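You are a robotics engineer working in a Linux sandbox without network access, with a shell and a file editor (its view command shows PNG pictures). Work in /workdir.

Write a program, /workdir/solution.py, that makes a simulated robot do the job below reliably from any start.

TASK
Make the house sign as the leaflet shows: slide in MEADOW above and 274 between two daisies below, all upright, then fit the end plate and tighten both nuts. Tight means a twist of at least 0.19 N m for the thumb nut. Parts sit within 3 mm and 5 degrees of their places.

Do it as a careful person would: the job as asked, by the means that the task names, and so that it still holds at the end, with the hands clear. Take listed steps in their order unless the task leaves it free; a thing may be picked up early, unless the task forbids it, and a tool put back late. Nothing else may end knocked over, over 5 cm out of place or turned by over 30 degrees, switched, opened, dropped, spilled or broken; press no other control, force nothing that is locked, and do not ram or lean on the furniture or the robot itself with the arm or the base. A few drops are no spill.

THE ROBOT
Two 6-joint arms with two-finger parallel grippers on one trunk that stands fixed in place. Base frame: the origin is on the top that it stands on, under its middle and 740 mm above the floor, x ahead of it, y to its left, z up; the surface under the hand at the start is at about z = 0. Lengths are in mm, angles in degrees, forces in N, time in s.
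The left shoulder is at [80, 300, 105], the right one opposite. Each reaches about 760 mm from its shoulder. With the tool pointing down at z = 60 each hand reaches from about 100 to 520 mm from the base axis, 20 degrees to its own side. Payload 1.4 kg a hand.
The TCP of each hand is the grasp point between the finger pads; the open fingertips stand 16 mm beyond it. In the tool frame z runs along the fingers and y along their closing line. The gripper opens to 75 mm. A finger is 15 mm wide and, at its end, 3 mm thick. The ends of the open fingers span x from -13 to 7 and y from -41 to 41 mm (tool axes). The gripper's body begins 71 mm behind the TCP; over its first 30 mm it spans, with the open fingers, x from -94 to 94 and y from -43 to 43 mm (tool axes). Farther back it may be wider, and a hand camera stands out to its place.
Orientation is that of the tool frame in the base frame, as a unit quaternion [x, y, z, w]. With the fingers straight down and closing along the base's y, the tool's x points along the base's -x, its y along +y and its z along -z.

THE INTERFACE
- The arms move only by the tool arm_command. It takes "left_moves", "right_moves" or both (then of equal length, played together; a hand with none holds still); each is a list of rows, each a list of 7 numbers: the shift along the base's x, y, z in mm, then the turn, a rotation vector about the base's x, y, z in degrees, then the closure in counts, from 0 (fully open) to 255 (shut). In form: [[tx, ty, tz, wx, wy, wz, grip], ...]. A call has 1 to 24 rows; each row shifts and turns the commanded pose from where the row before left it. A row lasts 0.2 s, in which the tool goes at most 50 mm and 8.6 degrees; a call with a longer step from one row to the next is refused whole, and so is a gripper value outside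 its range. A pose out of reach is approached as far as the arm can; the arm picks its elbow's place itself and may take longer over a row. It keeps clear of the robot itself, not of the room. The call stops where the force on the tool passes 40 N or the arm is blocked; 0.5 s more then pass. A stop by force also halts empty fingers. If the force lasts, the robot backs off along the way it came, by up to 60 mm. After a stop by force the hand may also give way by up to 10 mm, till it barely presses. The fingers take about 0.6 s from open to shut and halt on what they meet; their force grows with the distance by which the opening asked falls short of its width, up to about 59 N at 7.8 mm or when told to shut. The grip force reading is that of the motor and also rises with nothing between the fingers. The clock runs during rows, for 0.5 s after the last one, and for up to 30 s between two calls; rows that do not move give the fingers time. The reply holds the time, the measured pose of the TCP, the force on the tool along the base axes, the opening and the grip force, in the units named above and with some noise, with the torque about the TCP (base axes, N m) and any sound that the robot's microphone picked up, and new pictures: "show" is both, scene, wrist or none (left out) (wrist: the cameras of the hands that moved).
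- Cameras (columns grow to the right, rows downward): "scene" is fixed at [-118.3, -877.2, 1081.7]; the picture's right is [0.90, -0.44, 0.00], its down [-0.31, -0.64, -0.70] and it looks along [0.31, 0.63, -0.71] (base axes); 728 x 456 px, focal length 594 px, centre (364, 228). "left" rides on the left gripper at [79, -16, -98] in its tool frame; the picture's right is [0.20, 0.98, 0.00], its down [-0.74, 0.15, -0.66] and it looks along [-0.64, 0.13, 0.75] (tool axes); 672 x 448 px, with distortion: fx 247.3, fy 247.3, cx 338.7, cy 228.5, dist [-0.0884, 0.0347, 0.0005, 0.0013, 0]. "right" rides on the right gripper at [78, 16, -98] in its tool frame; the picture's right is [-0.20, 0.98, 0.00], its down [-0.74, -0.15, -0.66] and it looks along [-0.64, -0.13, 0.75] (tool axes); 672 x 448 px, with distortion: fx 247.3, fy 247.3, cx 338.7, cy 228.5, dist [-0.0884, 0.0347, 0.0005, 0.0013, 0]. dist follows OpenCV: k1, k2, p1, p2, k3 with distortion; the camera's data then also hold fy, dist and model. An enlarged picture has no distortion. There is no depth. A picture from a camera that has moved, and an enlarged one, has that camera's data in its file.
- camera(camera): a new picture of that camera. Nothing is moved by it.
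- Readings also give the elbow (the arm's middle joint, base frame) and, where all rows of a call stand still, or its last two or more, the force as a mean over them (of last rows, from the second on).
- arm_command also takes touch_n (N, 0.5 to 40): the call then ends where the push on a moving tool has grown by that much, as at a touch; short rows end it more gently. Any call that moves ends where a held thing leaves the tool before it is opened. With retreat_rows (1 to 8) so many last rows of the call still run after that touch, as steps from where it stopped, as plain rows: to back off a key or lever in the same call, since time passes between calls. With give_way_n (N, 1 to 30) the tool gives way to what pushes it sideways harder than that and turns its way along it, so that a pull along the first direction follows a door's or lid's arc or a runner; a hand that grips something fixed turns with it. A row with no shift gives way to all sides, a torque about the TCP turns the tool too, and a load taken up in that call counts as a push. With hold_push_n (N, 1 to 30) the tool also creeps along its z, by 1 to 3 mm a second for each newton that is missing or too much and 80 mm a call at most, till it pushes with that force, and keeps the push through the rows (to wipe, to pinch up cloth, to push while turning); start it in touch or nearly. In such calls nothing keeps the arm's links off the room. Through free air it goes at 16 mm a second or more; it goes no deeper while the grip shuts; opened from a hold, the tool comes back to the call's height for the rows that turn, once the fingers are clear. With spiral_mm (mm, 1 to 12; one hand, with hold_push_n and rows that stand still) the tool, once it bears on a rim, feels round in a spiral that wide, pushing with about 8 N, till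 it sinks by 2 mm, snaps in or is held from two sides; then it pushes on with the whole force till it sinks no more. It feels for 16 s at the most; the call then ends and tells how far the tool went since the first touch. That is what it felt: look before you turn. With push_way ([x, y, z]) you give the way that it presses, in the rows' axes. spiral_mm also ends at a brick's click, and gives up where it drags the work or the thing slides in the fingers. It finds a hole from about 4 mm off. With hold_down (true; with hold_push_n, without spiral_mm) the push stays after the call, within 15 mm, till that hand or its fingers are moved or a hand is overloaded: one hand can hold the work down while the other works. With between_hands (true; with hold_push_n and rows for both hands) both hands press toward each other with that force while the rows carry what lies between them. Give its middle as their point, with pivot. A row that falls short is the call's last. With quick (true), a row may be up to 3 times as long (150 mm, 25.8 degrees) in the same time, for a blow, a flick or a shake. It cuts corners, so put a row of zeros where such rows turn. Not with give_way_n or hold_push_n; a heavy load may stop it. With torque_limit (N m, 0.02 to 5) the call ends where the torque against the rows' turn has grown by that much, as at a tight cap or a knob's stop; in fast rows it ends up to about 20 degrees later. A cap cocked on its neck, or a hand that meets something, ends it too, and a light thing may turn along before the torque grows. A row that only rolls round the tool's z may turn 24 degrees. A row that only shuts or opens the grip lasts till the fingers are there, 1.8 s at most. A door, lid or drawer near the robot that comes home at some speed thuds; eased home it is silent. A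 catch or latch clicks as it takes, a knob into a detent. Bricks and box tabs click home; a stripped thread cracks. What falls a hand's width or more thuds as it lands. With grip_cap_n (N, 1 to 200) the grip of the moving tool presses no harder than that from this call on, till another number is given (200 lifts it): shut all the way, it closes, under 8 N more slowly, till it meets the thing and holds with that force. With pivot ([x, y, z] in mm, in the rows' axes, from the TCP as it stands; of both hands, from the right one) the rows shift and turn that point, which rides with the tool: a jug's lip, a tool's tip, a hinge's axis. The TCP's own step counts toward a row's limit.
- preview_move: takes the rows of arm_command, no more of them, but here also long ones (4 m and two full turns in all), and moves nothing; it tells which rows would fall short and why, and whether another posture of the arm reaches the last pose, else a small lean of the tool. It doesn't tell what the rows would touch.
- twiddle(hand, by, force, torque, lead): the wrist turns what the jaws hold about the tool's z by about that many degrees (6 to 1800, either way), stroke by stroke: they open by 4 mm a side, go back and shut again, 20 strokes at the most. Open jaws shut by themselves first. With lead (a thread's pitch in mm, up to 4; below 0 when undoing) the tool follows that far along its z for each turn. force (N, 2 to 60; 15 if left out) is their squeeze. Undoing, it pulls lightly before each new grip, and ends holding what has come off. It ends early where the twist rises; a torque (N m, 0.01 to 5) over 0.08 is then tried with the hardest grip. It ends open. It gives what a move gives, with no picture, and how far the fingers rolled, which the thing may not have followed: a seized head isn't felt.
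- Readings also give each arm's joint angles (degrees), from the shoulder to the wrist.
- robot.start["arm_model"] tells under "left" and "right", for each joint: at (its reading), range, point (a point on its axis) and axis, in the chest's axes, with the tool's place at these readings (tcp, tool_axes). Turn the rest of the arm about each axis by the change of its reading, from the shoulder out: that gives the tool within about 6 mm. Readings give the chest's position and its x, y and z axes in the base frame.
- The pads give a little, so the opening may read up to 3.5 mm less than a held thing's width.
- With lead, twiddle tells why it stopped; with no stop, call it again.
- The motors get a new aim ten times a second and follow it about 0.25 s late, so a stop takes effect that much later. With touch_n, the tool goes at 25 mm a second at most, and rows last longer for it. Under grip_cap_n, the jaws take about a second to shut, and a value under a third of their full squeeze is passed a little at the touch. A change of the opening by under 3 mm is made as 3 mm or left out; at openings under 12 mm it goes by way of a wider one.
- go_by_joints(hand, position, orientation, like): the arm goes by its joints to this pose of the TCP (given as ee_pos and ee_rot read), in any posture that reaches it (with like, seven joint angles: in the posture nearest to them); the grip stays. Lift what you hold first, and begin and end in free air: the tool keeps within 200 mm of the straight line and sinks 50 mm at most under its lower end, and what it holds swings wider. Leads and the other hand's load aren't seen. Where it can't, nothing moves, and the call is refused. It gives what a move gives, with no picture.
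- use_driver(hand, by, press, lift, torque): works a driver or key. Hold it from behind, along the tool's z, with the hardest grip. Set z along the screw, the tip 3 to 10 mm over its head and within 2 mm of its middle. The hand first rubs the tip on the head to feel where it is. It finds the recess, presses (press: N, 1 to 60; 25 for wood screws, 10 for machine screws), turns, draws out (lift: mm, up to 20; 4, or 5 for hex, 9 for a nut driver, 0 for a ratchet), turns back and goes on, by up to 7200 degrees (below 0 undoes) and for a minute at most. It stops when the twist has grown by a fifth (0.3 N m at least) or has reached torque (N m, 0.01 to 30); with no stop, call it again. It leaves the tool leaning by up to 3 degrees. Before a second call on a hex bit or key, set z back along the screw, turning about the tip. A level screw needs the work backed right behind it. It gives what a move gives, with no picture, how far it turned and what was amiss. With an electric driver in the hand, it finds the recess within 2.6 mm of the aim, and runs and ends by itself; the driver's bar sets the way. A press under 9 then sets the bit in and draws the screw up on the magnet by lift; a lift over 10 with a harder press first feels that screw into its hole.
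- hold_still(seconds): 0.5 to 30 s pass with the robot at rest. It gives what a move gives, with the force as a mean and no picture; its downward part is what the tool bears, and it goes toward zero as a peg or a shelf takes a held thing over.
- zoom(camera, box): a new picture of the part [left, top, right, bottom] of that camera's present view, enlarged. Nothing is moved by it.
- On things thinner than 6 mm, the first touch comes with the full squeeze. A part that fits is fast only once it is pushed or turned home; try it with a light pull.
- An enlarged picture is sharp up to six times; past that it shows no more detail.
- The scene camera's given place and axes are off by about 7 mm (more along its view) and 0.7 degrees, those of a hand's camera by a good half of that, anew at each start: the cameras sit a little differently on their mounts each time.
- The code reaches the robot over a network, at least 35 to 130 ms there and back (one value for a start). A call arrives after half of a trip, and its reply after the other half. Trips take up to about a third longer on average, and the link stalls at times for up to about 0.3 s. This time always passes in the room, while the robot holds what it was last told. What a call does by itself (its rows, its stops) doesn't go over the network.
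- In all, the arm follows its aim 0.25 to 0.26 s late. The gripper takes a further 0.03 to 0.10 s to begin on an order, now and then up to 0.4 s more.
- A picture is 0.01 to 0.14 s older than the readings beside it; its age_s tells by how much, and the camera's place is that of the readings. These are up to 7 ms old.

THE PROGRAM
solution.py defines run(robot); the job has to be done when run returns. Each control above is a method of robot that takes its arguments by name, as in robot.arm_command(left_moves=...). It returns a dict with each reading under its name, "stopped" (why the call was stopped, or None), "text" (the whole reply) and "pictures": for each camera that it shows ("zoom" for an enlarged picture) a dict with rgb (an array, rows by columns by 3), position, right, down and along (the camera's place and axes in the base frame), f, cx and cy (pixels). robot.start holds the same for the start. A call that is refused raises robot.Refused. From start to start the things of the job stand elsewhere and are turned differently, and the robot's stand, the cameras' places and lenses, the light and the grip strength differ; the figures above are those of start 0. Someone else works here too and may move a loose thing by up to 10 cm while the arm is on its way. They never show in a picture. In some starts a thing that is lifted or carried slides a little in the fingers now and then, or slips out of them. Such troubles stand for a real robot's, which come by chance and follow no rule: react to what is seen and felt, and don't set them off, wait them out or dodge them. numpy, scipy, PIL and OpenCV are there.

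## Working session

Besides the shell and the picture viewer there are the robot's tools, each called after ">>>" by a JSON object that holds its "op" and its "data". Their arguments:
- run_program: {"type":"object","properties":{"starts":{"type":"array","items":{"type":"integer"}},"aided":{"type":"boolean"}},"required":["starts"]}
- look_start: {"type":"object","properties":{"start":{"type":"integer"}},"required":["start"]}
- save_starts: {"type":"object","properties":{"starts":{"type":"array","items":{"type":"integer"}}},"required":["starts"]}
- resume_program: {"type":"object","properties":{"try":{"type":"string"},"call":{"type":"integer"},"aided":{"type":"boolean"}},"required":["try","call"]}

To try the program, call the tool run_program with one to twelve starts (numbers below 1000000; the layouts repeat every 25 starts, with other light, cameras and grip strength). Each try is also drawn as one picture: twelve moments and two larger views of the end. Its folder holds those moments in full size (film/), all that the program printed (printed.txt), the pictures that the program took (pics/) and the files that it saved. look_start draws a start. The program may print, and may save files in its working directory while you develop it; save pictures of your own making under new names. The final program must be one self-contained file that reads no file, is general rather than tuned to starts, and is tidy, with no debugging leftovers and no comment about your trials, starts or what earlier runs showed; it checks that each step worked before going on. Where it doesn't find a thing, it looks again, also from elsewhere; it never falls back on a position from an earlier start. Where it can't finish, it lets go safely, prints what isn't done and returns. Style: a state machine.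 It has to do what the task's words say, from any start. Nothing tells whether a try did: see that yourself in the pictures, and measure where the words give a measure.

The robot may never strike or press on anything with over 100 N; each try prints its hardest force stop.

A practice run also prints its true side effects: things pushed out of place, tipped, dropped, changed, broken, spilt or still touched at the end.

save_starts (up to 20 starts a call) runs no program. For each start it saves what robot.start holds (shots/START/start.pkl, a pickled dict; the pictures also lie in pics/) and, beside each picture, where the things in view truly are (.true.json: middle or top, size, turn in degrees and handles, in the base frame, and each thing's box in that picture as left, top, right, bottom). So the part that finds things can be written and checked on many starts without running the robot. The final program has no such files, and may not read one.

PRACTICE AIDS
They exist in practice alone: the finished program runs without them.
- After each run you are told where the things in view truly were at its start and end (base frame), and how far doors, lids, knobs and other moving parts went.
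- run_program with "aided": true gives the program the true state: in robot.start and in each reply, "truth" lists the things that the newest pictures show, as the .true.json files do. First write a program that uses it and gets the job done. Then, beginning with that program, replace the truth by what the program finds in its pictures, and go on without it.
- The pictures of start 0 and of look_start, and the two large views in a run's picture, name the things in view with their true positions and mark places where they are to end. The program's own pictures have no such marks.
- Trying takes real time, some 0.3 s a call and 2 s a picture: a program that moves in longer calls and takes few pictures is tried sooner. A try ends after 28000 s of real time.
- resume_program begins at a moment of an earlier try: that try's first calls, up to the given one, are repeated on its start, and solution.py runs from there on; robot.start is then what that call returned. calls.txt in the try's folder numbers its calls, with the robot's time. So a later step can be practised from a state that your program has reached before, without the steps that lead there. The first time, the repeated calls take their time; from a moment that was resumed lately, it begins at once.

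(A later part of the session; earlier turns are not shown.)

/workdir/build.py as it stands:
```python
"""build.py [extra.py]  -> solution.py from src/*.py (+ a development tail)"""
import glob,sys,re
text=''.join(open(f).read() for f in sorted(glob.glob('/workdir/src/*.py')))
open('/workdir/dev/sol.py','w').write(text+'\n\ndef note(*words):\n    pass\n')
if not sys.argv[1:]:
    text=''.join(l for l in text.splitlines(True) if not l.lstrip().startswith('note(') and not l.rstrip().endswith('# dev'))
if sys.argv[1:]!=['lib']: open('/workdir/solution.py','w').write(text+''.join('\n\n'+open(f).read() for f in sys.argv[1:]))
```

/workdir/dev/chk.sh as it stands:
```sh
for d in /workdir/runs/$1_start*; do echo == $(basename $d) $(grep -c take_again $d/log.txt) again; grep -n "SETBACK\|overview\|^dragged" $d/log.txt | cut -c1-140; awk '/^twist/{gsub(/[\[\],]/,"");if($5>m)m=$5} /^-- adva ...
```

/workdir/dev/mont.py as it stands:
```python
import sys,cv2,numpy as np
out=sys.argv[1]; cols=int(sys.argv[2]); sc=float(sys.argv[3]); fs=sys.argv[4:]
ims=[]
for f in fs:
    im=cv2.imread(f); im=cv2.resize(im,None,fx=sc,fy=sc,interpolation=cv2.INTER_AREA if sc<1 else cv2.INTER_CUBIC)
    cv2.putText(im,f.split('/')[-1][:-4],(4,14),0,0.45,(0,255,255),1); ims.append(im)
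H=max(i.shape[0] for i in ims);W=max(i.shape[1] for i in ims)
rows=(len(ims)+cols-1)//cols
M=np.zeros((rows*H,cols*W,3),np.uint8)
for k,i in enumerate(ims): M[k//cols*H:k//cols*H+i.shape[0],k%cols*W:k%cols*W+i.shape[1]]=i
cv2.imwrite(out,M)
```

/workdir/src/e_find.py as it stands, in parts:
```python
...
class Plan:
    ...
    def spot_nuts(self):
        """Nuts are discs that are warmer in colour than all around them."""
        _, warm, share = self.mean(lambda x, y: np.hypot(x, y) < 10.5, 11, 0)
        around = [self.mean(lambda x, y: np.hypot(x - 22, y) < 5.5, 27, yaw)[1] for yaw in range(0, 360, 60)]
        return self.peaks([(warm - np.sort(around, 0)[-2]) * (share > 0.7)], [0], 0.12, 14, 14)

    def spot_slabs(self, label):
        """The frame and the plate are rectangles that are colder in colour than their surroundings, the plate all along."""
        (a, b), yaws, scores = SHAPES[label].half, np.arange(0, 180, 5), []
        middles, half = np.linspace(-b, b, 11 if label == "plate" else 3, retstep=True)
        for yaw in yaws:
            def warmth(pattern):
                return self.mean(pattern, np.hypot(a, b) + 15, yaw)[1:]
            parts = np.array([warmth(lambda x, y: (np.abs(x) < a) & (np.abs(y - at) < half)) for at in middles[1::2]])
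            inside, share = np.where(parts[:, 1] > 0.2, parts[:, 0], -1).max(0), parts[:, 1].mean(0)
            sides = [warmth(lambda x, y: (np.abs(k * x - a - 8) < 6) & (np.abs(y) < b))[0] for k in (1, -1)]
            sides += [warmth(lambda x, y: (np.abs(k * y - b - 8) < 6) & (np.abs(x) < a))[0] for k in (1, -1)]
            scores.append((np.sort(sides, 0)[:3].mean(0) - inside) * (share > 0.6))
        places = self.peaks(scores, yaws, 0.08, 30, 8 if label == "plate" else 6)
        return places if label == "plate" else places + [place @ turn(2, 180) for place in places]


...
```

```bash
cd /workdir; sed -i 's/self.peaks(scores, yaws, 0.08, 30, 8 if label == "plate" else 6)/self.peaks(scores, yaws, 0.08, 30, 10)/; s/\[0\], 0.12, 14, 14)/[0], 0.12, 14, 24)/' src/e_find.py; grep -n "self.peaks" src/e_find.py; grep -n "^pressed\|^dragged\|^touch" runs/04[01]_*/log.txt runs/039*/log.txt | cut -c1-200; sed -n 315,380p runs/041_start87/log.txt | cut -c1-160
```

```text
84:        return self.peaks(list(scores.values()), list(scores), 0.22, 12, 24)
90:        return self.peaks([(warm - np.sort(around, 0)[-2]) * (share > 0.7)], [0], 0.12, 14, 24)
104:        places = self.peaks(scores, yaws, 0.08, 30, 10)
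runs/041_start54/log.txt:364:touch left 0 0.90 43.62 19.85 -103.32 [-7.5  5.1] 50.95
runs/041_start54/log.txt:365:touch left 75.00 2.94 62.43 31.65 0.39 [-8.7  2.4] 39.89
runs/041_start54/log.txt:366:touch right 0 inf 127.31 23.49 -110.17 [-12.6  12.2] 46.20
runs/041_start54/log.txt:367:touch right 75.00 inf 127.31 23.49 -110.17 [-12.6  12.2] 46.20
runs/041_start54/log.txt:372:pressed [-96.3 -71.6  -0. ] [5.7 4.9 1.6] 2.38 [-3.1, -3.5, 2.6] 19.85
runs/041_start54/log.txt:373:dragged [13.6 10.6  2.9] 4.59 [4.1, 2.9, 2.7]
runs/041_start60/log.txt:341:touch left 0 1.20 32.03 30.24 85.56 [-5.4  7.3] 46.60
runs/041_start60/log.txt:342:touch left 75.00 3.31 50.95 42.77 26.19 [-7.5  5. ] 22.53
runs/041_start60/log.txt:343:touch right 0 inf 134.32 23.49 -110.17 [-12.6  12.2] 46.20
runs/041_start60/log.txt:344:touch right 75.00 inf 134.32 23.49 -110.17 [-12.6  12.2] 46.20
runs/041_start60/log.txt:349:pressed [-58.9 -11.5  -0. ] [5.3 5.5 2. ] 2.46 [2.8, 1.6, 4.3] 30.24
runs/041_start60/log.txt:350:dragged [11.6  7.5  1.9] 3.67 [3.3, 1.7, 1.7]
runs/041_start60/log.txt:515:touch left 0 1.94 -61.66 52.63 95.52 [-7.2 10.8] 42.92
runs/041_start60/log.txt:516:touch left 75.00 4.04 -67.21 58.52 100.34 [-6.1 11.5] 35.38
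runs/041_start60/log.txt:517:touch right 0 0.33 35.04 10.00 39.12 [-9.9 -8.4] 79.17
runs/041_start60/log.txt:518:touch right 75.00 2.21 -1.03 10.00 -1.52 [-13.  -1.] 67.42
runs/041_start70/log.txt:168:touch left 0 1.42 8.73 38.40 -97.95 [ 4.4 -3.4] 36.42
runs/041_start70/log.txt:169:touch left 75.00 3.37 31.92 44.26 30.77 [ 5.4 -1.2] 22.09
runs/041_start70/log.txt:170:touch right 0 inf -86.40 23.49 -110.17 [-9.2 12.2] 46.20
runs/041_start70/log.txt:171:touch right 75.00 inf -86.40 23.49 -110.17 [-9.2 12.2] 46.20
runs/041_start70/log.txt:176:pressed [-100.   -3.   -0.] [4.7 2.5 2.6] 2.55 [-1.1, 0.0, 0.5] 38.40
runs/041_start70/log.txt:177:dragged [10.   4.8  1.5] 3.37 [3.9, 1.5, 1.1]
runs/041_start70/log.txt:444:touch left 0 1.61 -3.10 44.23 98.24 [-6.6 -6.4] 30.62
runs/041_start70/log.txt:445:touch left 75.00 3.64 -3.02 51.88 50.68 [-6.4 -6.3] 23.86
runs/041_start70/log.txt:446:touch right 0 1.35 31.07 34.00 -98.47 [-1.8 -8.8] 40.30
runs/041_start70/log.txt:447:touch right 75.00 3.48 37.09 41.26 -97.06 [-0.8 -9. ] 34.09
runs/041_start70/log.txt:452:pressed [-34.3 -20.6  -0. ] [5.2 4.4 9.4] 2.79 [-3.3, -1.2, 0.4] 34.00
runs/041_start70/log.txt:453:dragged [14.4  8.9 10.1] 4.95 [3.0, 2.7, 1.6]
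runs/041_start87/log.txt:162:touch left 0 1.57 -20.67 39.84 99.06 [ 0.8 -5.4] 34.54
runs/041_start87/log.txt:163:touch left 75.00 3.70 -23.54 47.40 98.56 [ 0.5 -5.5] 26.41
runs/041_start87/log.txt:164:touch right 0 inf -69.66 23.49 -110.17 [-9.2 12.2] 46.20
runs/041_start87/log.txt:165:touch right 75.00 inf -69.66 23.49 -110.17 [-9.2 12.2] 46.20
runs/041_start87/log.txt:170:pressed [-58.3  14.2  -0. ] [ 5.7 -2.9  3.1] 2.20 [-5.2, 1.0, 0.9] 39.84
runs/041_start87/log.txt:171:dragged [12.6 -3.9  3.8] 3.77 [3.4, -0.7, 1.1]
runs/041_start87/log.txt:318:touch left 0 inf 165.93 23.49 -110.17 [-12.6  12.2] 46.20
runs/041_start87/log.txt:319:touch left 75.00 inf 165.93 23.49 -110.17 [-12.6  12.2] 46.20
runs/041_start87/log.txt:320:touch right 0 inf 165.93 23.49 -110.17 [-12.6  12.2] 46.20
runs/041_start87/log.txt:321:touch right 75.00 10.33 1.39 46.20 -112.81 [ 12.2 -12. ] 12.71
runs/041_start87/log.txt:326:pressed [-65.6 167.6  -0. ] [ 4.6 -0.1  3.4] 2.51 [0.1, 0.8, 0.9] 46.20
runs/041_start87/log.txt:327:dragged [ 3.1 -8.9 -6.5] 2.64 [-4.7, -3.3, 1.6]
runs/041_start87/log.txt:338:touch left 0 inf 165.50 23.49 -110.17 [-12.6  12.2] 46.20
runs/041_start87/log.txt:339:touch left 75.00 inf 165.50 23.49 -110.17 [-12.6  12.2] 46.20
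runs/041_start87/log.txt:340:touch right 0 inf 165.50 23.49 -110.17 [-12.6  12.2] 46.20
runs/041_start87/log.txt:341:touch right 75.00 11.95 -1.74 47.15 -115.45 [  9.2 -11.3] 8.68
runs/041_start87/log.txt:346:touch left 0 inf -179.84 23.49 -110.17 [-12.6  12.2] 46.20
runs/041_start87/log.txt:347:touch left 75.00 inf -179.84 23.49 -110.17 [-12.6  12.2] 46.20
runs/041_start87/log.txt:348:touch right 0 7.79 8.25 37.43 -117.82 [  9.2 -15.4] 21.67
runs/041_start87/log.txt:349:touch right 75.00 6.54 13.90 48.35 -96.05 [  8.8 -15.2] 27.63
runs/041_start87/log.txt:354:pressed [-99.5 196.2  -0. ] [ 1.   1.8 -3.2] 0.73 [1.2, 0.9, 0.0] 48.35
runs/041_start87/log.txt:355:dragged [ -2.3  -0.  -15. ] 0.21 [-0.6, -0.9, 0.6]
runs/041_start87/log.txt:366:touch left 0 inf -179.79 23.49 -110.17 [-12.6  12.2] 46.20
runs/041_start87/log.txt:367:touch left 75.00 inf -179.79 23.49 -110.17 [-12.6  12.2] 46.20
runs/041_start87/log.txt:368:touch right 0 6.43 8.78 37.62 -116.97 [ 12.4 -17.1] 22.04
runs/041_start87/log.txt:369:touch right 75.00 5.61 -18.78 54.41 53.24 [ 8.5 -5.3] 21.86
runs/041_start87/log.txt:374:pressed [-107.4  192.    -0. ] [3.3 2.1 1.3] 1.91 [-1.7, -0.7, 1.5] 54.41
runs/041_start87/log.txt:375:dragged [ 9.7 -3.1 -1. ] 3.61 [1.4, -0.9, 2.8]
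runs/041_start87/log.txt:472:touch left 0 2.06 -10.62 55.48 -90.24 [-3.3 -8.4] 22.36
runs/041_start87/log.txt:473:touch left 75.00 5.25 -6.42 58.13 -90.00 [-11.5 -19.5] 21.43
runs/041_start87/log.txt:474:touch right 0 inf -29.58 23.49 -110.17 [-12.6  12.2] 46.20
runs/041_start87/log.txt:475:touch right 75.00 inf -29.58 23.49 -110.17 [-12.6  12.2] 46.20
runs/041_start87/log.txt:480:pressed [-127.3   58.3   -0. ] [ 4.4 -0.9  0.4] 1.86 [-4.0, 0.8, 1.1] 55.48
runs/041_start87/log.txt:481:dragged [ 4.8 -2.8 -4.5] 2.27 [3.5, -2.3, -0.4]
runs/041_start87/log.txt:492:touch left 0 2.14 -39.47 55.70 90.07 [-7.5 -6.5] 22.25
runs/041_start87/log.txt:493:touch left 75.00 5.37 -7.12 58.25 -90.01 [-12.8 -19.5] 21.30
runs/041_start87/log.txt:494:touch right 0 inf -29.68 23.49 -110.17 [-12.6  12.2] 46.20
runs/041_start87/log.txt:495:touch right 75.00 inf -29.68 23.49 -110.17 [-12.6  12.2] 46.20
runs/041_start87/log.txt:500:touch left 0 1.63 -28.20 41.72 100.08 [-6.9 -5.8] 31.82
runs/041_start87/log.txt:501:touch left 75.00 3.79 -32.74 51.65 86.38 [-7.2 -5.3] 27.57
runs/041_start87/log.txt:502:touch right 0 2.77 12.39 55.89 90.00 [  0.8 -18. ] 22.01
runs/041_start87/log.txt:503:touch right 75.00 inf -19.54 23.49 -110.17 [-12.6  12.2] 46.20
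runs/041_start87/log.txt:508:pressed [-116.3   29.4   -0. ] [ 4.8 -4.9  1.2] 2.37 [0.0, -0.8, 1.5] 41.72
runs/041_start87/log.txt:509:dragged [10.8 -4.5  3. ] 3.37 [2.1, -1.6, 0.8]
runs/039_start62/log.txt:3:touch left 0 inf 165.80 23.49 -110.17 [-12.6  12.2] 46.20
runs/039_start62/log.txt:4:touch left 75.00 inf 165.80 23.49 -110.17 [-12.6  12.2] 46.20
runs/039_start62/log.txt:5:touch right 0 inf 165.80 23.49 -110.17 [-12.6  12.2] 46.20
runs/039_start62/log.txt:6:touch right 75.00 12.70 1.63 46.78 -115.87 [ 12.1 -15.5] 8.86
runs/039_start62/log.txt:11:pressed [-73.7 185.9  -0. ] [3.9 3.1 4.5] 2.19 [2.2, 0.6, 1.0] 46.78
runs/039_start62/log.txt:12:dragged [ 2.9 -2.7 -4.8] 1.50 [-3.7, -2.9, 0.6]
runs/039_start62/log.txt:23:touch left 0 inf 165.49 23.49 -110.17 [-12.6  12.2] 46.20
runs/039_start62/log.txt:24:touch left 75.00 inf 165.49 23.49 -110.17 [-12.6  12.2] 46.20
runs/039_start62/log.txt:25:touch right 0 inf 165.49 23.49 -110.17 [-12.6  12.2] 46.20
runs/039_start62/log.txt:26:touch right 75.00 14.07 -1.12 47.77 -117.75 [  6.3 -15.8] 5.52
runs/039_start62/log.txt:31:touch left 0 inf -176.01 23.49 -110.17 [-12.6  12.2] 46.20
runs/039_start62/log.txt:32:touch left 75.00 inf -176.01 23.49 -110.17 [-12.6  12.2] 46.20
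runs/039_start62/log.txt:33:touch right 0 11.98 8.12 40.11 -113.30 [  4.2 -16.5] 21.33
runs/039_start62/log.txt:34:touch right 75.00 6.58 11.67 50.55 -98.66 [  6.2 -17.7] 22.34
runs/039_start62/log.txt:39:pressed [-30.4  95.3  -0. ] [3.4 1.3 1.7] 1.64 [-4.7, 0.4, 1.6] 50.55
runs/039_start62/log.txt:40:dragged [ 8.1 -5.6  1.3] 3.10 [2.8, -0.6, 1.9]
runs/039_start62/log.txt:43:touch left 0 inf -175.67 23.49 -110.17 [-12.6  12.2] 46.20
runs/039_start62/log.txt:44:touch left 75.00 inf -175.67 23.49 -110.17 [-12.6  12.2] 46.20
runs/039_start62/log.txt:45:touch right 0 1.37 12.75 33.65 -108.39 [4.8 7.6] 34.63
runs/039_start62/log.txt:46:touch right 75.00 3.50 15.53 41.80 -104.29 [4.4 7.9] 27.42
runs/039_start62/log.txt:51:touch left 0 inf -161.21 23.49 -110.17 [-12.6  12.2] 46.20
runs/039_start62/log.txt:52:touch left 75.00 inf -161.21 23.49 -110.17 [-12.6  12.2] 46.20
runs/039_start62/log.txt:53:touch right 0 1.59 -16.93 40.77 76.43 [8.8 2.2] 37.43
runs/039_start62/log.txt:54:touch right 75.00 3.64 7.91 51.07 48.34 [7.1 5.6] 22.96
runs/039_start62/log.txt:59:pressed [-98.5  17.2  -0. ] [3.9 1.3 0.4] 2.00 [-0.2, -0.2, 1.6] 40.77
runs/039_start62/log.txt:60:dragged [13.6  0.6  0.3] 3.47 [4.4, 1.1, 0.6]
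runs/039_start62/log.txt:116:touch left 0 0.65 -70.37 12.00 -96.31 [6.3 6.3] 57.84
runs/039_start62/log.txt:117:touch left 75.00 2.93 -68.39 25.13 -88.86 [6.2 6.5] 50.58
runs/039_start62/log.txt:118:touch right 0 0.34 -86.04 10.00 -120.00 [7.9 4.3] 56.47
runs/039_start62/log.txt:119:touch right 75.00 2.32 150.64 10.14 119.94 [-0.7 -9. ] 56.36
runs/039_start62/log.txt:124:pressed [ 2.1 39.9 -0. ] [1.  2.4 0.5] 0.30 [-0.4, 0.9, 17.1] 10.00
runs/039_start62/log.txt:125:dragged [ -5.7 -29.7  -0.1] 7.84 [2.3, -4.2, 12.1]
runs/039_start62/log.txt:171:touch left 0 2.12 -9.97 55.66 -90.18 [-4.1 -8.7] 22.14
runs/039_start62/log.txt:172:touch left 75.00 5.39 -7.16 58.50 -89.97 [-11.5 -19.5] 21.06
runs/039_start62/log.txt:173:touch right 0 inf -29.64 23.49 -110.17 [-12.6  12.2] 46.20
runs/039_start62/log.txt:174:touch right 75.00 inf -29.64 23.49 -110.17 [-12.6  12.2] 46.20
runs/039_start62/log.txt:179:pressed [-127.9   56.9   -0. ] [ 3.3 -0.7  1.6] 1.67 [-1.4, 0.3, 0.2] 55.66
runs/039_start62/log.txt:180:dragged [ 7.7 -4.4  3. ] 3.28 [2.6, -0.6, -0.9]
runs/039_start62/log.txt:187:touch left 0 1.04 -21.84 23.86 -108.87 [-7.7 -4.8] 46.19
runs/039_start62/log.txt:188:touch left 75.00 3.07 -2.58 35.66 0.02 [-5.6 -7. ] 30.61
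runs/039_start62/log.txt:189:touch right 0 1.70 39.07 44.20 -98.14 [ 0.4 -9. ] 30.69
runs/039_start62/log.txt:190:touch right 75.00 3.83 39.18 52.32 -97.02 [ 0.4 -9. ] 22.14
runs/039_start62/log.txt:195:pressed [-74.3  29.8  -0. ] [ 7.1 -3.7  1.2] 2.61 [-3.2, 1.2, 1.6] 23.86
runs/039_start62/log.txt:196:dragged [12.4 -5.   2.9] 4.13 [2.1, -1.5, 1.4]
-- advance 2 #416 729s
-- choose 7 #416 729s
grip left 55.00 -30 inf [ 725.1 -305.3    0. ]
touch left 0 inf 165.93 23.49 -110.17 [-12.6  12.2] 46.20
touch left 75.00 inf 165.93 23.49 -110.17 [-12.6  12.2] 46.20
touch right 0 inf 165.93 23.49 -110.17 [-12.6  12.2] 46.20
touch right 75.00 10.33 1.39 46.20 -112.81 [ 12.2 -12. ] 12.71
-- approach 7 #416 733s
measure v068 1.00/133
at [-2.9 -0.6  0.9  0.   0.  -0.4]
-- drag 7 #420 741s
pressed [-65.6 167.6  -0. ] [ 4.6 -0.1  3.4] 2.51 [0.1, 0.8, 0.9] 46.20
dragged [ 3.1 -8.9 -6.5] 2.64 [-4.7, -3.3, 1.6]
-- choose 7 #428 751s
grip right 42.00 41 7.44 [ 659.8 -148.8    0. ]
-- approach 7 #428 753s
measure v069 None
SETBACK the 7 tile is not seen where it was
-- recover 7 #430 757s
-- choose 7 #432 759s
-- search 7 #432 759s
-- choose 7 #432 759s
grip left 55.00 -30 inf [ 727.  -307.6    0. ]
touch left 0 inf 165.50 23.49 -110.17 [-12.6  12.2] 46.20
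touch left 75.00 inf 165.50 23.49 -110.17 [-12.6  12.2] 46.20
touch right 0 inf 165.50 23.49 -110.17 [-12.6  12.2] 46.20
touch right 75.00 11.95 -1.74 47.15 -115.45 [  9.2 -11.3] 8.68
-- approach 7 #432 763s
measure v070 None 0.99/130
-- choose 7 #435 768s
grip left 55.00 -30 inf [ 724.9 -270.4    0. ]
touch left 0 inf -179.84 23.49 -110.17 [-12.6  12.2] 46.20
touch left 75.00 inf -179.84 23.49 -110.17 [-12.6  12.2] 46.20
touch right 0 7.79 8.25 37.43 -117.82 [  9.2 -15.4] 21.67
touch right 75.00 6.54 13.90 48.35 -96.05 [  8.8 -15.2] 27.63
-- approach 7 #435 774s
measure v071 0.87/99 0.99/113
at [ 1.4 -1.4  4.3  0.   0.   0.1]
-- drag 7 #437 778s
pressed [-99.5 196.2  -0. ] [ 1.   1.8 -3.2] 0.73 [1.2, 0.9, 0.0] 48.35
dragged [ -2.3  -0.  -15. ] 0.21 [-0.6, -0.9, 0.6]
-- choose 7 #441 785s
grip right 42.00 41 7.40 [622.3 -74.    0. ]
-- approach 7 #441 786s
measure v072 None
SETBACK the 7 tile is not seen where it was
-- recover 7 #443 790s
-- choose 7 #444 790s
-- search 7 #444 790s
-- choose 7 #444 790s
grip left 55.00 -30 inf [ 725.  -268.4    0. ]
touch left 0 inf -179.79 23.49 -110.17 [-12.6  12.2] 46.20
touch left 75.00 inf -179.79 23.49 -110.17 [-12.6  12.2] 46.20
touch right 0 6.43 8.78 37.62 -116.97 [ 12.4 -17.1] 22.04
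touch right 75.00 5.61 -18.78 54.41 53.24 [ 8.5 -5.3] 21.86
-- approach 7 #444 794s
measure v073 1.00/142
at [ 3.   3.7 -0.7  0.   0.   0.7]
-- drag 7 #447 800s
pressed [-107.4  192.    -0. ] [3.3 2.1 1.3] 1.91 [-1.7, -0.7, 1.5] 54.41
dragged [ 9.7 -3.1 -1. ] 3.61 [1.4, -0.9, 2.8]
-- choose 7 #453 811s
grip right 42.00 41 11.40 [619.3 -81.8   0. ]
-- approach 7 #453 813s
measure v074 1.00/142
at [-5.8 -6.5 -2.2  0.   0.  -1.5]
```

```bash
cd /workdir; python build.py dev/tail.py; cat dev/cfg.json
```

```text
{}
```

>>> {"op": "run_program", "data": {"starts": [85,75,55,68,52]}}

```text
start 85: the program ran to its end; ended at 1099 s after 760 calls; force stops 0; side effects: none; picture: runs/042_start85/film.png
truly, at the start (base frame, mm): slate sign frame middle [219.0, 528.0, 19.0], turned -176.0 degrees; letter m tile middle [425.0, 267.0, 4.0], turned 151.0 degrees; letter e tile middle [451.0, 716.0, 4.0], turned -88.0 degrees; letter a tile middle [146.0, 673.0, 4.0], turned -179.0 degrees; letter d tile middle [306.0, 364.0, 4.0], turned -58.0 degrees; letter o tile middle [97.0, 750.0, 4.0], turned 66.0 degrees; letter w tile middle [130.0, 46.0, 4.0], turned -90.0 degrees; daisy tile middle [299.0, 698.0, 4.0], turned 170.0 degrees; number two tile middle [389.0, 117.0, 4.0], turned 38.0 degrees; number seven tile middle [545.0, 721.0, 4.0], turned 85.0 degrees; number four tile middle [199.0, 113.0, 4.0], turned 31.0 degrees; end plate middle [460.0, 444.0, 10.0], turned 0.0 degrees; thumb nut middle [425.0, 606.0, 7.0], turned -49.0 degrees; thumb nut middle [455.0, 169.0, 7.0], turned -180.0 degrees; starfish picture tile middle [368.0, -261.0, 5.0], turned -93.0 degrees; lighthouse picture tile middle [368.0, -355.0, 5.0], turned -4.0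 degrees
truly, at the end (base frame, mm): slate sign frame middle [219.0, 528.0, 19.0], turned -176.0 degrees; letter m tile middle [309.0, 502.0, 18.0], turned -176.0 degrees; letter e tile middle [274.0, 499.0, 18.0], turned -176.0 degrees; letter a tile middle [239.0, 497.0, 18.0], turned -176.0 degrees; letter d tile middle [205.0, 494.0, 18.0], turned -176.0 degrees; letter o tile middle [170.0, 492.0, 18.0], turned -176.0 degrees; letter w tile middle [135.0, 489.0, 18.0], turned -176.0 degrees; daisy tile middle [301.0, 567.0, 18.0], turned -176.0 degrees; number two tile middle [259.0, 564.0, 18.0], turned -176.0 degrees; number seven tile middle [217.0, 561.0, 18.0], turned -176.0 degrees; number four tile middle [176.0, 559.0, 18.0], turned -176.0 degrees; daisy tile middle [134.0, 556.0, 18.0], turned -176.0 degrees; end plate middle [87.0, 519.0, 28.0], turned 4.0 degrees; thumb nut middle [83.0, 586.0, 32.0], turned -19.0 degrees; thumb nut middle [92.0, 452.0, 32.0], turned -63.0 degrees; pennant picture tile middle [274.0, -355.0, 5.0], turned -94.0 degrees
The sign is assembled and both nuts are tight.

start 75: the program ran to its end; ended at 1125 s after 708 calls; force stops 0; side effects: none; picture: runs/042_start75/film.png
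truly, at the start (base frame, mm): slate sign frame middle [258.0, 13.0, 19.0], turned -180.0 degrees; letter m tile middle [425.0, -220.0, 4.0], turned -133.0 degrees; letter e tile middle [183.0, 236.0, 4.0], turned -132.0 degrees; letter a tile middle [275.0, 332.0, 4.0], turned -2.0 degrees; letter d tile middle [271.0, -296.0, 4.0], turned -57.0 degrees; letter o tile middle [311.0, 402.0, 4.0], turned -103.0 degrees; letter w tile middle [227.0, -409.0, 4.0], turned 10.0 degrees; daisy tile middle [293.0, 198.0, 4.0], turned -149.0 degrees; number two tile middle [425.0, -320.0, 4.0], turned 136.0 degrees; number seven tile middle [557.0, 396.0, 4.0], turned 90.0 degrees; number four tile middle [556.0, -284.0, 4.0], turned 155.0 degrees; daisy tile middle [264.0, -195.0, 4.0], turned -87.0 degrees; end plate middle [463.0, 84.0, 10.0], turned 1.0 degrees; thumb nut middle [399.0, 227.0, 7.0], turned 91.0 degrees; thumb nut middle [348.0, -146.0, 7.0], turned -90.0 degrees; number five tile middle [369.0, 330.0, 4.0], turned -94.0 degrees
truly, at the end (base frame, mm): slate sign frame middle [258.0, 13.0, 19.0], turned -180.0 degrees; letter e tile middle [311.0, -20.0, 18.0], turned -180.0 degrees; letter a tile middle [276.0, -20.0, 18.0], turned -180.0 degrees; letter d tile middle [241.0, -20.0, 18.0], turned -180.0 degrees; letter o tile middle [207.0, -20.0, 18.0], turned -180.0 degrees; letter w tile middle [172.0, -20.0, 18.0], turned -180.0 degrees; daisy tile middle [342.0, 47.0, 18.0], turned -179.0 degrees; number two tile middle [300.0, 47.0, 18.0], turned -179.0 degrees; number seven tile middle [258.0, 46.0, 18.0], turned -179.0 degrees; number four tile middle [217.0, 46.0, 18.0], turned -179.0 degrees; daisy tile middle [175.0, 46.0, 18.0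], turned -179.0 degrees; end plate middle [126.0, 13.0, 28.0], turned 0.0 degrees; thumb nut middle [127.0, 80.0, 32.0], turned 37.0 degrees; thumb nut middle [127.0, -54.0, 32.0], turned -85.0 degrees; sail picture tile middle [274.0, -567.0, 5.0], turned -85.0 degrees; number five tile middle [369.0, 330.0, 4.0], turned -94.0 degrees
The sign is assembled and both nuts are tight.

start 55: the program ran to its end; ended at 1416 s after 917 calls; force stops 0; side effects: none; picture: runs/042_start55/film.png
truly, at the start (base frame, mm): slate sign frame middle [343.0, 158.0, 19.0], turned -90.0 degrees; letter m tile middle [121.0, 140.0, 4.0], turned -7.0 degrees; letter e tile middle [180.0, 276.0, 4.0], turned -156.0 degrees; letter a tile middle [340.0, 388.0, 4.0], turned 118.0 degrees; letter d tile middle [270.0, -158.0, 4.0], turned -63.0 degrees; letter o tile middle [463.0, 505.0, 4.0], turned -114.0 degrees; letter w tile middle [136.0, 50.0, 4.0], turned 137.0 degrees; daisy tile middle [502.0, 607.0, 4.0], turned -83.0 degrees; number two tile middle [404.0, -72.0, 4.0], turned 96.0 degrees; number seven tile middle [185.0, 393.0, 4.0], turned 131.0 degrees; number four tile middle [420.0, -178.0, 4.0], turned 153.0 degrees; daisy tile middle [176.0, -127.0, 4.0], turned -135.0 degrees; end plate middle [490.0, 202.0, 10.0], turned 0.0 degrees; thumb nut middle [462.0, 404.0, 7.0], turned 130.0 degrees; thumb nut middle [465.0, 0.0, 7.0], turned 76.0 degrees; sun picture tile middle [368.0, -367.0, 5.0], turned 2.0 degrees
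truly, at the end (base frame, mm): slate sign frame middle [344.0, 158.0, 19.0], turned -90.0 degrees; letter m tile middle [377.0, 246.0, 18.0], turned -90.0 degrees; letter e tile middle [377.0, 211.0, 18.0], turned -90.0 degrees; letter a tile middle [377.0, 177.0, 18.0], turned -90.0 degrees; letter d tile middle [377.0, 142.0, 18.0], turned -90.0 degrees; letter o tile middle [377.0, 107.0, 18.0], turned -90.0 degrees; letter w tile middle [377.0, 72.0, 18.0], turned -90.0 degrees; daisy tile middle [310.0, 76.0, 18.0], turned -90.0 degrees; number two tile middle [310.0, 201.0, 18.0], turned -90.0 degrees; number seven tile middle [310.0, 159.0, 18.0], turned -90.0 degrees; number four tile middle [311.0, 117.0, 18.0], turned -90.0 degrees; daisy tile middle [311.0, 243.0, 18.0], turned -90.0 degrees; end plate middle [344.0, 27.0, 28.0], turned 90.0 degrees; thumb nut middle [277.0, 27.0, 32.0], turned 61.0 degrees; thumb nut middle [411.0, 27.0, 32.0], turned 83.0 degrees; pennant picture tile middle [274.0, -555.0, 5.0], turned -94.0 degrees
The sign is assembled and both nuts are tight.

start 68: the program ran to its end; ended at 1129 s after 728 calls; force stops 0; side effects: none; picture: runs/042_start68/film.png
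truly, at the start (base frame, mm): slate sign frame middle [333.0, 82.0, 19.0], turned -88.0 degrees; letter m tile middle [309.0, -172.0, 4.0], turned 117.0 degrees; letter e tile middle [268.0, 461.0, 4.0], turned 109.0 degrees; letter a tile middle [439.0, 288.0, 4.0], turned -95.0 degrees; letter d tile middle [119.0, 21.0, 4.0], turned 76.0 degrees; letter o tile middle [295.0, 348.0, 4.0], turned -37.0 degrees; letter w tile middle [429.0, -258.0, 4.0], turned -73.0 degrees; daisy tile middle [508.0, 504.0, 4.0], turned -111.0 degrees; number two tile middle [135.0, 148.0, 4.0], turned -126.0 degrees; number seven tile middle [552.0, 392.0, 4.0], turned 85.0 degrees; number four tile middle [200.0, -180.0, 4.0], turned 79.0 degrees; daisy tile middle [542.0, -189.0, 4.0], turned -56.0 degrees; end plate middle [479.0, 110.0, 10.0], turned -3.0 degrees; thumb nut middle [484.0, 224.0, 7.0], turned 137.0 degrees; thumb nut middle [398.0, -114.0, 7.0], turned -85.0 degrees; number five tile middle [369.0, 430.0, 4.0], turned -94.0 degrees
truly, at the end (base frame, mm): slate sign frame middle [333.0, 82.0, 19.0], turned -88.0 degrees; letter m tile middle [364.0, 171.0, 18.0], turned -88.0 degrees; letter e tile middle [365.0, 136.0, 18.0], turned -88.0 degrees; letter a tile middle [366.0, 101.0, 18.0], turned -88.0 degrees; letter d tile middle [367.0, 67.0, 18.0], turned -88.0 degrees; letter o tile middle [368.0, 32.0, 18.0], turned -88.0 degrees; letter w tile middle [369.0, -3.0, 18.0], turned -88.0 degrees; daisy tile middle [303.0, -2.0, 18.0], turned -88.0 degrees; number two tile middle [299.0, 124.0, 18.0], turned -88.0 degrees; number seven tile middle [300.0, 82.0, 18.0], turned -88.0 degrees; number four tile middle [302.0, 40.0, 18.0], turned -88.0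 degrees; daisy tile middle [298.0, 165.0, 18.0], turned -88.0 degrees; end plate middle [337.0, -50.0, 28.0], turned 92.0 degrees; thumb nut middle [271.0, -51.0, 32.0], turned -127.0 degrees; thumb nut middle [405.0, -47.0, 32.0], turned -19.0 degrees; goldfish picture tile middle [274.0, -561.0, 5.0], turned 177.0 degrees
The sign is assembled and both nuts are tight.

start 52: the program ran to its end; ended at 1948 s after 1269 calls; force stops 0; side effects: none; picture: runs/042_start52/film.png
truly, at the start (base frame, mm): slate sign frame middle [329.0, 104.0, 19.0], turned -89.0 degrees; letter m tile middle [150.0, 28.0, 4.0], turned 35.0 degrees; letter e tile middle [187.0, 323.0, 4.0], turned -75.0 degrees; letter a tile middle [453.0, 377.0, 4.0], turned -3.0 degrees; letter d tile middle [581.0, -130.0, 4.0], turned -125.0 degrees; letter w tile middle [192.0, 114.0, 4.0], turned -27.0 degrees; daisy tile middle [482.0, 476.0, 4.0], turned -97.0 degrees; number two tile middle [364.0, -182.0, 4.0], turned -112.0 degrees; number seven tile middle [93.0, 154.0, 4.0], turned -153.0 degrees; number four tile middle [400.0, -284.0, 4.0], turned 2.0 degrees; daisy tile middle [182.0, -230.0, 4.0], turned 1.0 degrees; end plate middle [461.0, 135.0, 10.0], turned 0.0 degrees; thumb nut middle [429.0, 299.0, 7.0], turned -84.0 degrees; thumb nut middle [497.0, -47.0, 7.0], turned -89.0 degrees; number five tile middle [369.0, 430.0, 4.0], turned -94.0 degrees; sun picture tile middle [368.0, -467.0, 5.0], turned 2.0 degrees
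truly, at the end (base frame, mm): slate sign frame middle [329.0, 103.0, 19.0], turned -88.0 degrees; letter m tile middle [361.0, 192.0, 18.0], turned -89.0 degrees; letter e tile middle [362.0, 157.0, 18.0], turned -89.0 degrees; letter a tile middle [362.0, 122.0, 18.0], turned -89.0 degrees; letter d tile middle [363.0, 87.0, 18.0], turned -89.0 degrees; letter o tile middle [363.0, 53.0, 18.0], turned -89.0 degrees; letter w tile middle [364.0, 18.0, 18.0], turned -89.0 degrees; daisy tile middle [294.0, 187.0, 18.0], turned -88.0 degrees; number two tile middle [296.0, 145.0, 18.0], turned -88.0 degrees; number seven tile middle [297.0, 103.0, 18.0], turned -88.0 degrees; number four tile middle [298.0, 61.0, 18.0], turned -88.0 degrees; daisy tile middle [299.0, 20.0, 18.0], turned -88.0 degrees; end plate middle [334.0, -28.0, 28.0], turned 91.0 degrees; thumb nut middle [265.0, -30.0, 33.0], turned 166.0 degrees; thumb nut middle [400.0, -26.0, 32.0], turned 26.0 degrees; sail picture tile middle [274.0, -467.0, 5.0], turned -85.0 degrees
Stopped, since a thumb nut is not seen in the frame. Not in place: a thumb nut
```

```bash
cd /workdir; bash dev/chk.sh 042; n=$(grep -n "advance nut" runs/042_start52/log.txt | tail -1 | cut -d: -f1); tail -n +$n runs/042_start52/log.txt | grep -v "^stroke\|^around" | cut -c1-150 | head -120
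```

```text
== 042_start52 0 again
395:SETBACK the left arm stopped: stopped in row 5 (left hand): the held thing left the tool; the commanded pose is now the measured one
695:SETBACK a thumb nut is not seen in the frame
701:SETBACK a thumb nut is not seen in the frame
twist 0.36; 
== 042_start55 2 again
429:SETBACK the end plate does not go onto the studs
474:SETBACK the left arm stopped: stopped in row 4 (left hand): the held thing left the tool; the commanded pose is now the measured one
490:SETBACK the stud is not seen
534:SETBACK a pose is beyond the right arm's reach
542:SETBACK a pose is beyond the right arm's reach
twist 0.54; twist 0.46; 
== 042_start68 0 again
366:SETBACK the daisy tile is not seen where it was
twist 0.35; twist 0.41; 
== 042_start75 0 again
twist 0.35; twist 0.4; 
== 042_start85 0 again
275:dragged [12.5 11.7  5. ] 4.74 [2.8, 2.5, 3.3]
twist 0.39; twist 0.45; 
-- advance nut #635 853s
-- choose nut #635 853s
-- search nut #635 853s
-- choose nut #771 993s
grip left 24.50 0 0.19 [415.1 328.8   0. ]
-- approach nut #771 994s
measure v313 0.81/79 0.81/79
at [-1.2  1.  -2.8  0.   0.   0. ]
-- grasp nut #773 997s
lowered [ 0.6 -0.   0.5] 0.05 [0.3, 0.6, 1.1]
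gap 22.80 24.50
-- carry nut #779 1001s
to True [131.  -67.4  38. ] 120.00
-- set_nut nut #780 1005s
hold v314 0.81/48 [-1.1 -0.8 -1.2 -0.   0.6  0. ]
frame v315 0.94/193 [ 1.1 -1.   0.8  0.1 -0.2 -0. ]
stud v316 1.00/29 [131.  -67.1   0. ]
over [ 0.   0.6 -1. ] 0.18
lowered [ 0.9  0.2 -0.5] 0.09 [-0.3, -0.8, -0.3]
-- check_nut nut #790 1017s
frame v317 0.95/211 [-0.5 -0.2  0.7 -0.1 -0.3  0.1]
inspect v318 None None left 0
SETBACK a thumb nut is not seen in the frame
-- recover nut #793 1020s
-- choose nut #794 1021s
-- check_nut nut #794 1021s
frame v319 0.97/201 [-0.2 -1.3  1.  -0.1 -0.2  0. ]
inspect v320 None None right 0
SETBACK a thumb nut is not seen in the frame
-- recover nut #798 1026s
-- choose nut #800 1027s
-- search nut #800 1027s
-- choose nut #803 1030s
-- check_nut nut #803 1030s
frame v323 0.95/284 [ 1.2 -1.2  0.6 -0.1 -0.1 -0.1]
inspect v324 0.84/81 [130.6 -67.1  21.9   0.9   0.8  88.8] left 0
-- turn_nut nut #807 1036s
arc 202.50 left 0.00
lowered [-0.1  0.6  2. ] 0.09 [-1.5, 1.2, 0.7]
gap 23.10 24.50
gap 22.10 24.50
gap 23.40 24.50
gap 23.80 24.50
gap 22.10 24.50
gap 23.40 24.50
gap 23.80 24.50
gap 22.10 24.50
gap 23.40 24.50
gap 23.80 24.50
gap 22.10 24.50
gap 23.40 24.50
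gap 23.80 24.50
gap 23.10 24.50
gap 22.80 24.50
-- check_nut nut #873 1161s
frame v325 0.96/292 [-0.1  0.   0.7 -0.1 -0.   0.2]
inspect v326 0.81/79 [130.5 -67.5  21.8  -0.   -0.   -0. ] left 0
-- tighten_nut nut #877 1166s
arc 195.00 left 0.00
lowered [ 0.2 -0.5  1.1] 0.18 [-0.3, 0.1, 0.7]
gap 22.10 24.50
twist 3 [-0.03, 0.01, 0.0] 0.09 22.10
twist 6 [0.0, 0.03, 0.04] 0.23 22.10
twist 9 [-0.03, -0.02, 0.02] 0.30 22.10
twist 12 [-0.02, 0.05, 0.02] 0.03 22.10
twist 15 [0.01, -0.01, 0.05] 0.10 22.10
twist 18 [-0.02, 0.01, 0.07] 0.09 22.10
twist 21 [-0.03, -0.02, 0.01] 0.03 22.10
twist 24 [0.0, -0.01, 0.01] -0.08 22.10
twist 27 [0.01, -0.01, -0.02] 0.10 22.10
twist 30 [0.01, 0.03, 0.05] 0.12 22.10
twist 33 [0.04, 0.03, 0.06] 0.18 22.10
twist 36 [0.0, -0.01, 0.01] 0.15 22.10
twist 39 [-0.03, -0.02, 0.03] 0.17 22.10
twist 42 [0.0, -0.02, 0.01] 0.10 22.10
twist 45 [0.04, 0.04, 0.02] -0.08 22.10
-- check_nut nut #898 1184s
frame v327 0.96/287 [-0.4  1.   0.9 -0.  -0.1  0.3]
inspect v328 0.80/78 [131.1 -68.   21.4   0.1   0.1   0. ] left 0
-- turn_nut nut #901 1187s
arc 195.00 left 0.00
lowered [-0.9  0.2 -0.6] 0.11 [-0.7, 0.3, -0.5]
gap 23.80 24.50
gap 23.80 24.50
gap 23.80 24.50
gap 23.10 24.50
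gap 22.10 24.50
gap 22.40 24.50
gap 22.40 24.50
gap 22.10 24.50
gap 22.40 24.50
gap 22.10 24.50
gap 22.10 24.50
gap 22.40 24.50
gap 22.10 24.50
gap 23.10 24.50
gap 22.10 24.50
-- check_nut nut #965 1314s
frame v329 0.96/285 [-0.3  1.   0.7 -0.1 -0.1  0.3]
inspect v330 0.81/79 [130.7 -67.7  21.9  -0.    0.    0. ] left 0
-- tighten_nut nut #969 1320s
arc 195.00 left 0.00
lowered [-1.2  0.4 -0.8] 0.14 [-0.3, -1.2, 1.9]
gap 22.80 24.50
twist 3 [-0.03, 0.0, 0.04] -0.13 22.80
twist 6 [0.0, 0.02, 0.01] 0.12 22.80
twist 9 [0.03, 0.0, 0.03] 0.01 22.80
twist 12 [0.02, -0.03, 0.02] 0.09 22.80
twist 15 [0.0, 0.03, 0.03] 0.17 22.80
twist 18 [0.01, 0.01, 0.02] 0.38 22.80
twist 21 [-0.01, 0.0, 0.04] 0.38 22.80
twist 24 [0.01, 0.0, 0.02] 0.28 22.80
twist 27 [0.05, 0.04, -0.01] 0.20 22.40
twist 30 [0.01, 0.01, 0.04] 0.20 22.40
twist 33 [-0.06, -0.02, 0.02] 0.04 22.40
twist 36 [-0.01, -0.04, 0.02] 0.21 22.40
twist 39 [0.04, 0.0, 0.03] 0.18 22.40
twist 42 [0.0, 0.01, -0.01] 0.24 22.10
twist 45 [-0.05, 0.03, 0.02] 0.04 22.10
-- check_nut nut #989 1339s
```

```bash
cd /workdir; sed -n 375,440p runs/042_start52/log.txt | grep -v "^around v[0-9]*$" | cut -c1-170; grep "^stroke" runs/042_start52/log.txt | tail -95 | head -20;  cd dev; python mont.py ../tmp/m.png 3 0.45 ../runs/042_start52/dbg/v31[3468]*.jpg ../runs/042_start52/dbg/v32[046]*.jpg $(ls ../runs/042_start52/dbg/*inspect.jpg | tail -2)
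```

```text
to True [131.    0.   17.7] 180.00
-- lay_plate plate #513 647s
hold v085 0.95/125 [-0.7  1.5  1.  -0.3 -0.1  0. ]
frame v086 0.97/339 [ 1.8 -0.6  1.  -0.  -0.1 -0.1]
over [-0.1  0.1 -0.3] 0.17
lowered [ 0.1 -0.8  6.8] 0.33 [2.0, -2.1, 5.1]
lowered [-0.5  1.2 -2.1] 0.29 [1.9, -1.7, -1.2]
lowered [-1.2  2.1  1.2] 0.60 [0.2, 0.4, 3.1]
-- check_plate plate #524 665s
frame v087 0.96/343 [ 0.4  0.   0.7 -0.2 -0.1  0.1]
inspect v088 0.97/144 [ 131.2   -0.6   17.5    1.     0.5 -180. ] left 15
-- advance plate #526 667s
-- choose nut #526 667s
grip left 24.50 0 3.40 [434.5 301.7   0. ]
-- approach nut #526 671s
measure v089 0.96/92
at [-0.5  0.8  0.6  0.   0.  -0. ]
-- grasp nut #529 675s
lowered [-0.4 -0.1  0.1] 0.24 [1.0, -0.4, 1.1]
gap 22.40 24.50
SETBACK the left arm stopped: stopped in row 5 (left hand): the held thing left the tool; the commanded pose is now the measured one
-- recover nut #533 679s
-- choose nut #534 679s
grip right 24.50 -15 3.98 [503.5 -46.6   0. ]
-- approach nut #534 682s
measure v090 0.98/92
at [-1.5  0.4  0.4  0.   0.  -0. ]
-- grasp nut #540 689s
lowered [ 0.9 -0.7  0. ] 0.25 [-1.6, -2.6, 0.6]
gap 23.80 24.50
-- carry nut #546 693s
to False [ 400. -100.    0.] 0.00
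-- put_down nut #547 698s
hold v091 0.97/59 [ 0.3 -0.6  0.5  0.2 -0.3 -0. ]
lowered [ 1.1 -0.4  0.6] 0.32 [-0.2, 1.1, 1.9]
-- choose nut #553 702s
grip right 24.50 0 0.32 [ 401.  -100.5    0. ]
-- approach nut #553 704s
measure v092 0.98/94
at [ 0.1 -0.7 -0.3  0.   0.  -0. ]
-- grasp nut #556 707s
lowered [ 0.3 -0.9  0.5] 0.25 [0.9, 0.7, 2.0]
gap 22.40 24.50
-- carry nut #562 711s
to True [131.   67.4  38. ] -150.00
-- set_nut nut #563 716s
hold v093 0.98/58 [-0.2  0.4 -0.7 -0.2 -0.1 -0. ]
frame v094 0.93/226 [ 0.   0.9 -0.3  0.3  0.1  0. ]
stud v095 1.00/29 [130.7  67.1   0. ]
over [0.5 0.  0.7] 0.28
lowered [-0.  -0.4  1.6] 0.33 [0.8, 0.1, 4.6]
-- check_nut nut #573 727s
frame v096 0.95/225 [ 0.   0.7 -1.   0.1  0.2 -0.1]
inspect v097 0.99/96 [ 130.8   67.3   33.2    0.2    0.  -150. ] right 0
-- turn_nut nut #577 730s
arc 240.00 right 0.00
lowered [-0.6  0.5  1.6] 0.44 [-0.8, -1.8, 0.3]
gap 22.80 24.50
stroke 232.50 [-0.8 -1.1 -1.3] [0.34, -0.23, 0.24] [1.3, -0.8, 0.4] 22.10
gap 22.80 24.50
stroke 465.00 [-0.8 -1.4 -0.3] [-0.08, -0.02, 0.03] [2.5, 1.4, 1.6] 22.10
gap 23.10 24.50
stroke 697.50 [-0.5 -1.3  0.5] [-0.17, 0.03, 0.07] [3.0, 0.9, 1.6] 22.10
gap 22.80 24.50
stroke 930.00 [-0.7 -0.7  0. ] [-0.14, 0.09, 0.02] [3.7, 2.6, -0.2] 22.10
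gap 22.80 24.50
stroke 232.50 [-0.8 -1.1 -1.3] [0.34, -0.23, 0.24] [1.3, -0.8, 0.4] 22.10
stroke 465.00 [-0.8 -1.4 -0.3] [-0.08, -0.02, 0.03] [2.5, 1.4, 1.6] 22.10
stroke 697.50 [-0.5 -1.3  0.5] [-0.17, 0.03, 0.07] [3.0, 0.9, 1.6] 22.10
stroke 930.00 [-0.7 -0.7  0. ] [-0.14, 0.09, 0.02] [3.7, 2.6, -0.2] 22.10
stroke 1162.50 [-0.6 -1.1  0.1] [0.15, -0.32, 0.06] [0.8, 0.3, 2.0] 22.10
stroke 1395.00 [-0.5 -1.3  0.1] [0.21, -0.28, 0.01] [1.1, 0.0, -0.4] 22.10
stroke 1627.50 [-0.5 -1.  -0.2] [0.08, -0.01, -0.01] [3.2, 2.1, 0.1] 22.10
stroke 1860.00 [-0.7 -0.9 -0.5] [0.08, -0.22, 0.06] [2.0, 0.8, 0.0] 22.10
stroke 2092.50 [-0.4 -0.8  0.6] [-0.15, 0.12, 0.01] [2.5, 0.9, 2.1] 22.10
stroke 195.00 [3.3 1.3 0.9] [0.01, 0.07, 0.01] [2.3, -2.2, 0.8] 23.10
stroke 390.00 [1.9 1.2 1.5] [-0.02, 0.03, 0.0] [0.8, -3.1, 1.4] 22.10
stroke 585.00 [2.6 1.  1.3] [0.01, -0.01, 0.04] [0.7, -2.3, 0.7] 23.40
stroke 780.00 [2.4 1.  1.5] [0.0, -0.02, 0.03] [1.1, -2.4, 0.6] 23.80
stroke 975.00 [2.7 1.6 1.9] [-0.01, -0.03, 0.01] [-0.6, -1.0, 1.3] 22.10
stroke 1170.00 [2.2 1.3 0.9] [0.03, -0.01, 0.02] [0.1, -2.0, 2.0] 23.40
stroke 1365.00 [2.2 0.8 1.8] [0.05, 0.04, 0.04] [1.8, -2.2, 0.7] 23.80
stroke 1560.00 [2.5 1.  1.1] [-0.06, -0.01, 0.01] [1.2, -0.3, 0.5] 22.10
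stroke 1755.00 [1.8 0.9 1.9] [0.01, 0.0, 0.05] [0.8, -2.2, 1.7] 23.40
stroke 1950.00 [2.6 0.7 1.6] [0.07, 0.0, 0.0] [0.6, -1.7, 1.8] 23.80
stroke 2145.00 [2.7 1.4 1.8] [0.04, 0.05, 0.06] [0.8, -2.5, 1.6] 22.10
```

View /workdir/tmp/m.png

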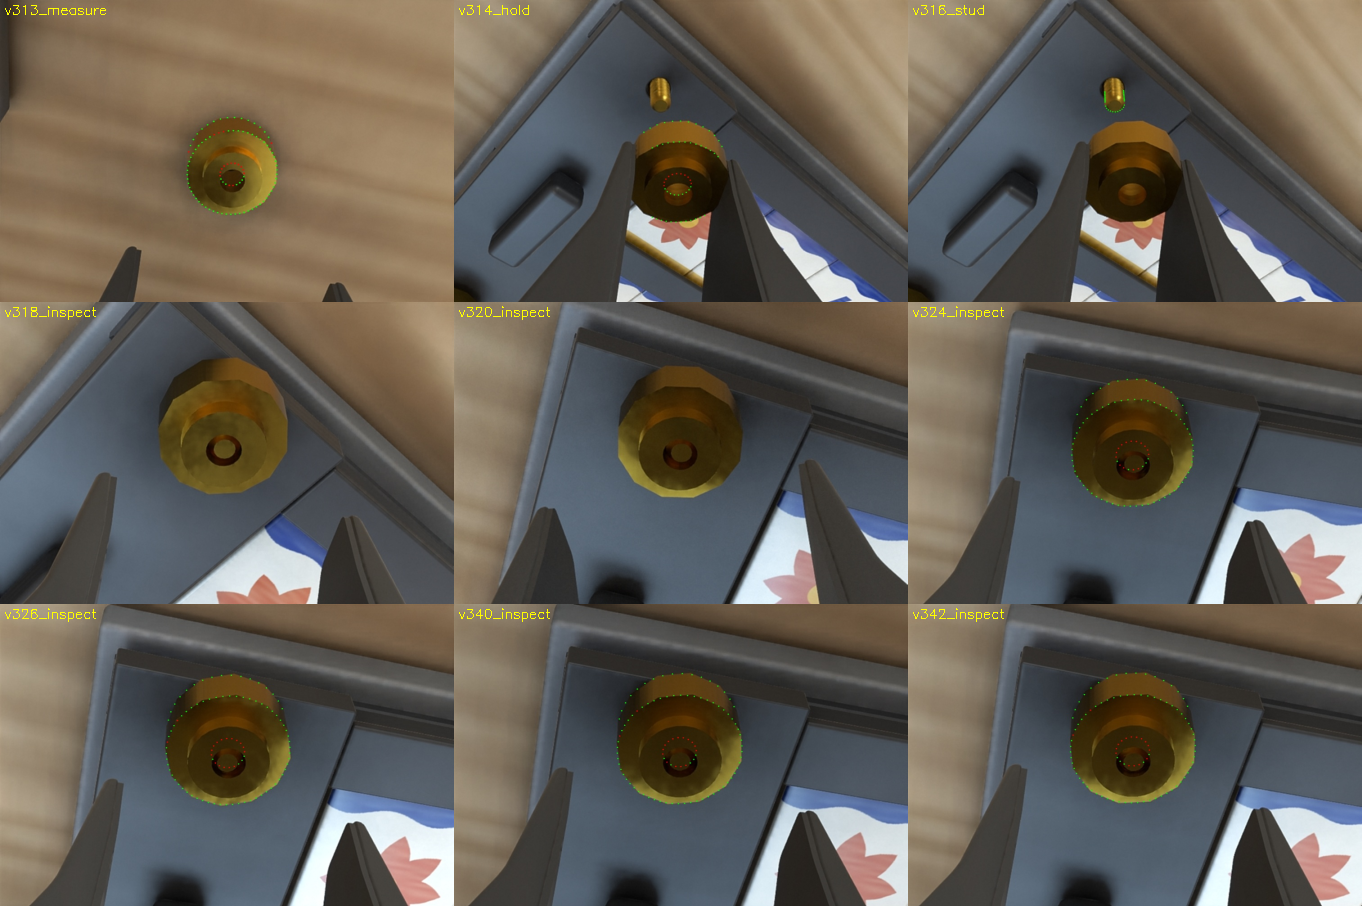

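```bash
cd /workdir; for f in runs/0{29,3,4}*/log.txt; do awk -v f=$(basename $(dirname $f)) '/^-- /{s=$2" "$3} /left the tool|has slipped/{print f, s, substr($0,1,60)}' $f; done; ls -d runs/0{29,3,4}*/log.txt | wc -l
```

```text
029_start6 grasp plate SETBACK the right arm stopped: stopped in row 5 (right hand)
031_start9 carry W SETBACK the left arm stopped: stopped in row 6 (left hand): 
032_start9 grasp nut SETBACK the left arm stopped: stopped in row 5 (left hand): 
035_start29 carry nut SETBACK the left arm stopped: stopped in row 1 (left hand): 
035_start50 carry nut SETBACK the left arm stopped: stopped in row 5 (left hand): 
038_start62 carry 7 SETBACK the right arm stopped: stopped in row 1 (right hand)
042_start52 grasp nut SETBACK the left arm stopped: stopped in row 5 (left hand): 
042_start55 carry nut SETBACK the left arm stopped: stopped in row 4 (left hand): 
46
```

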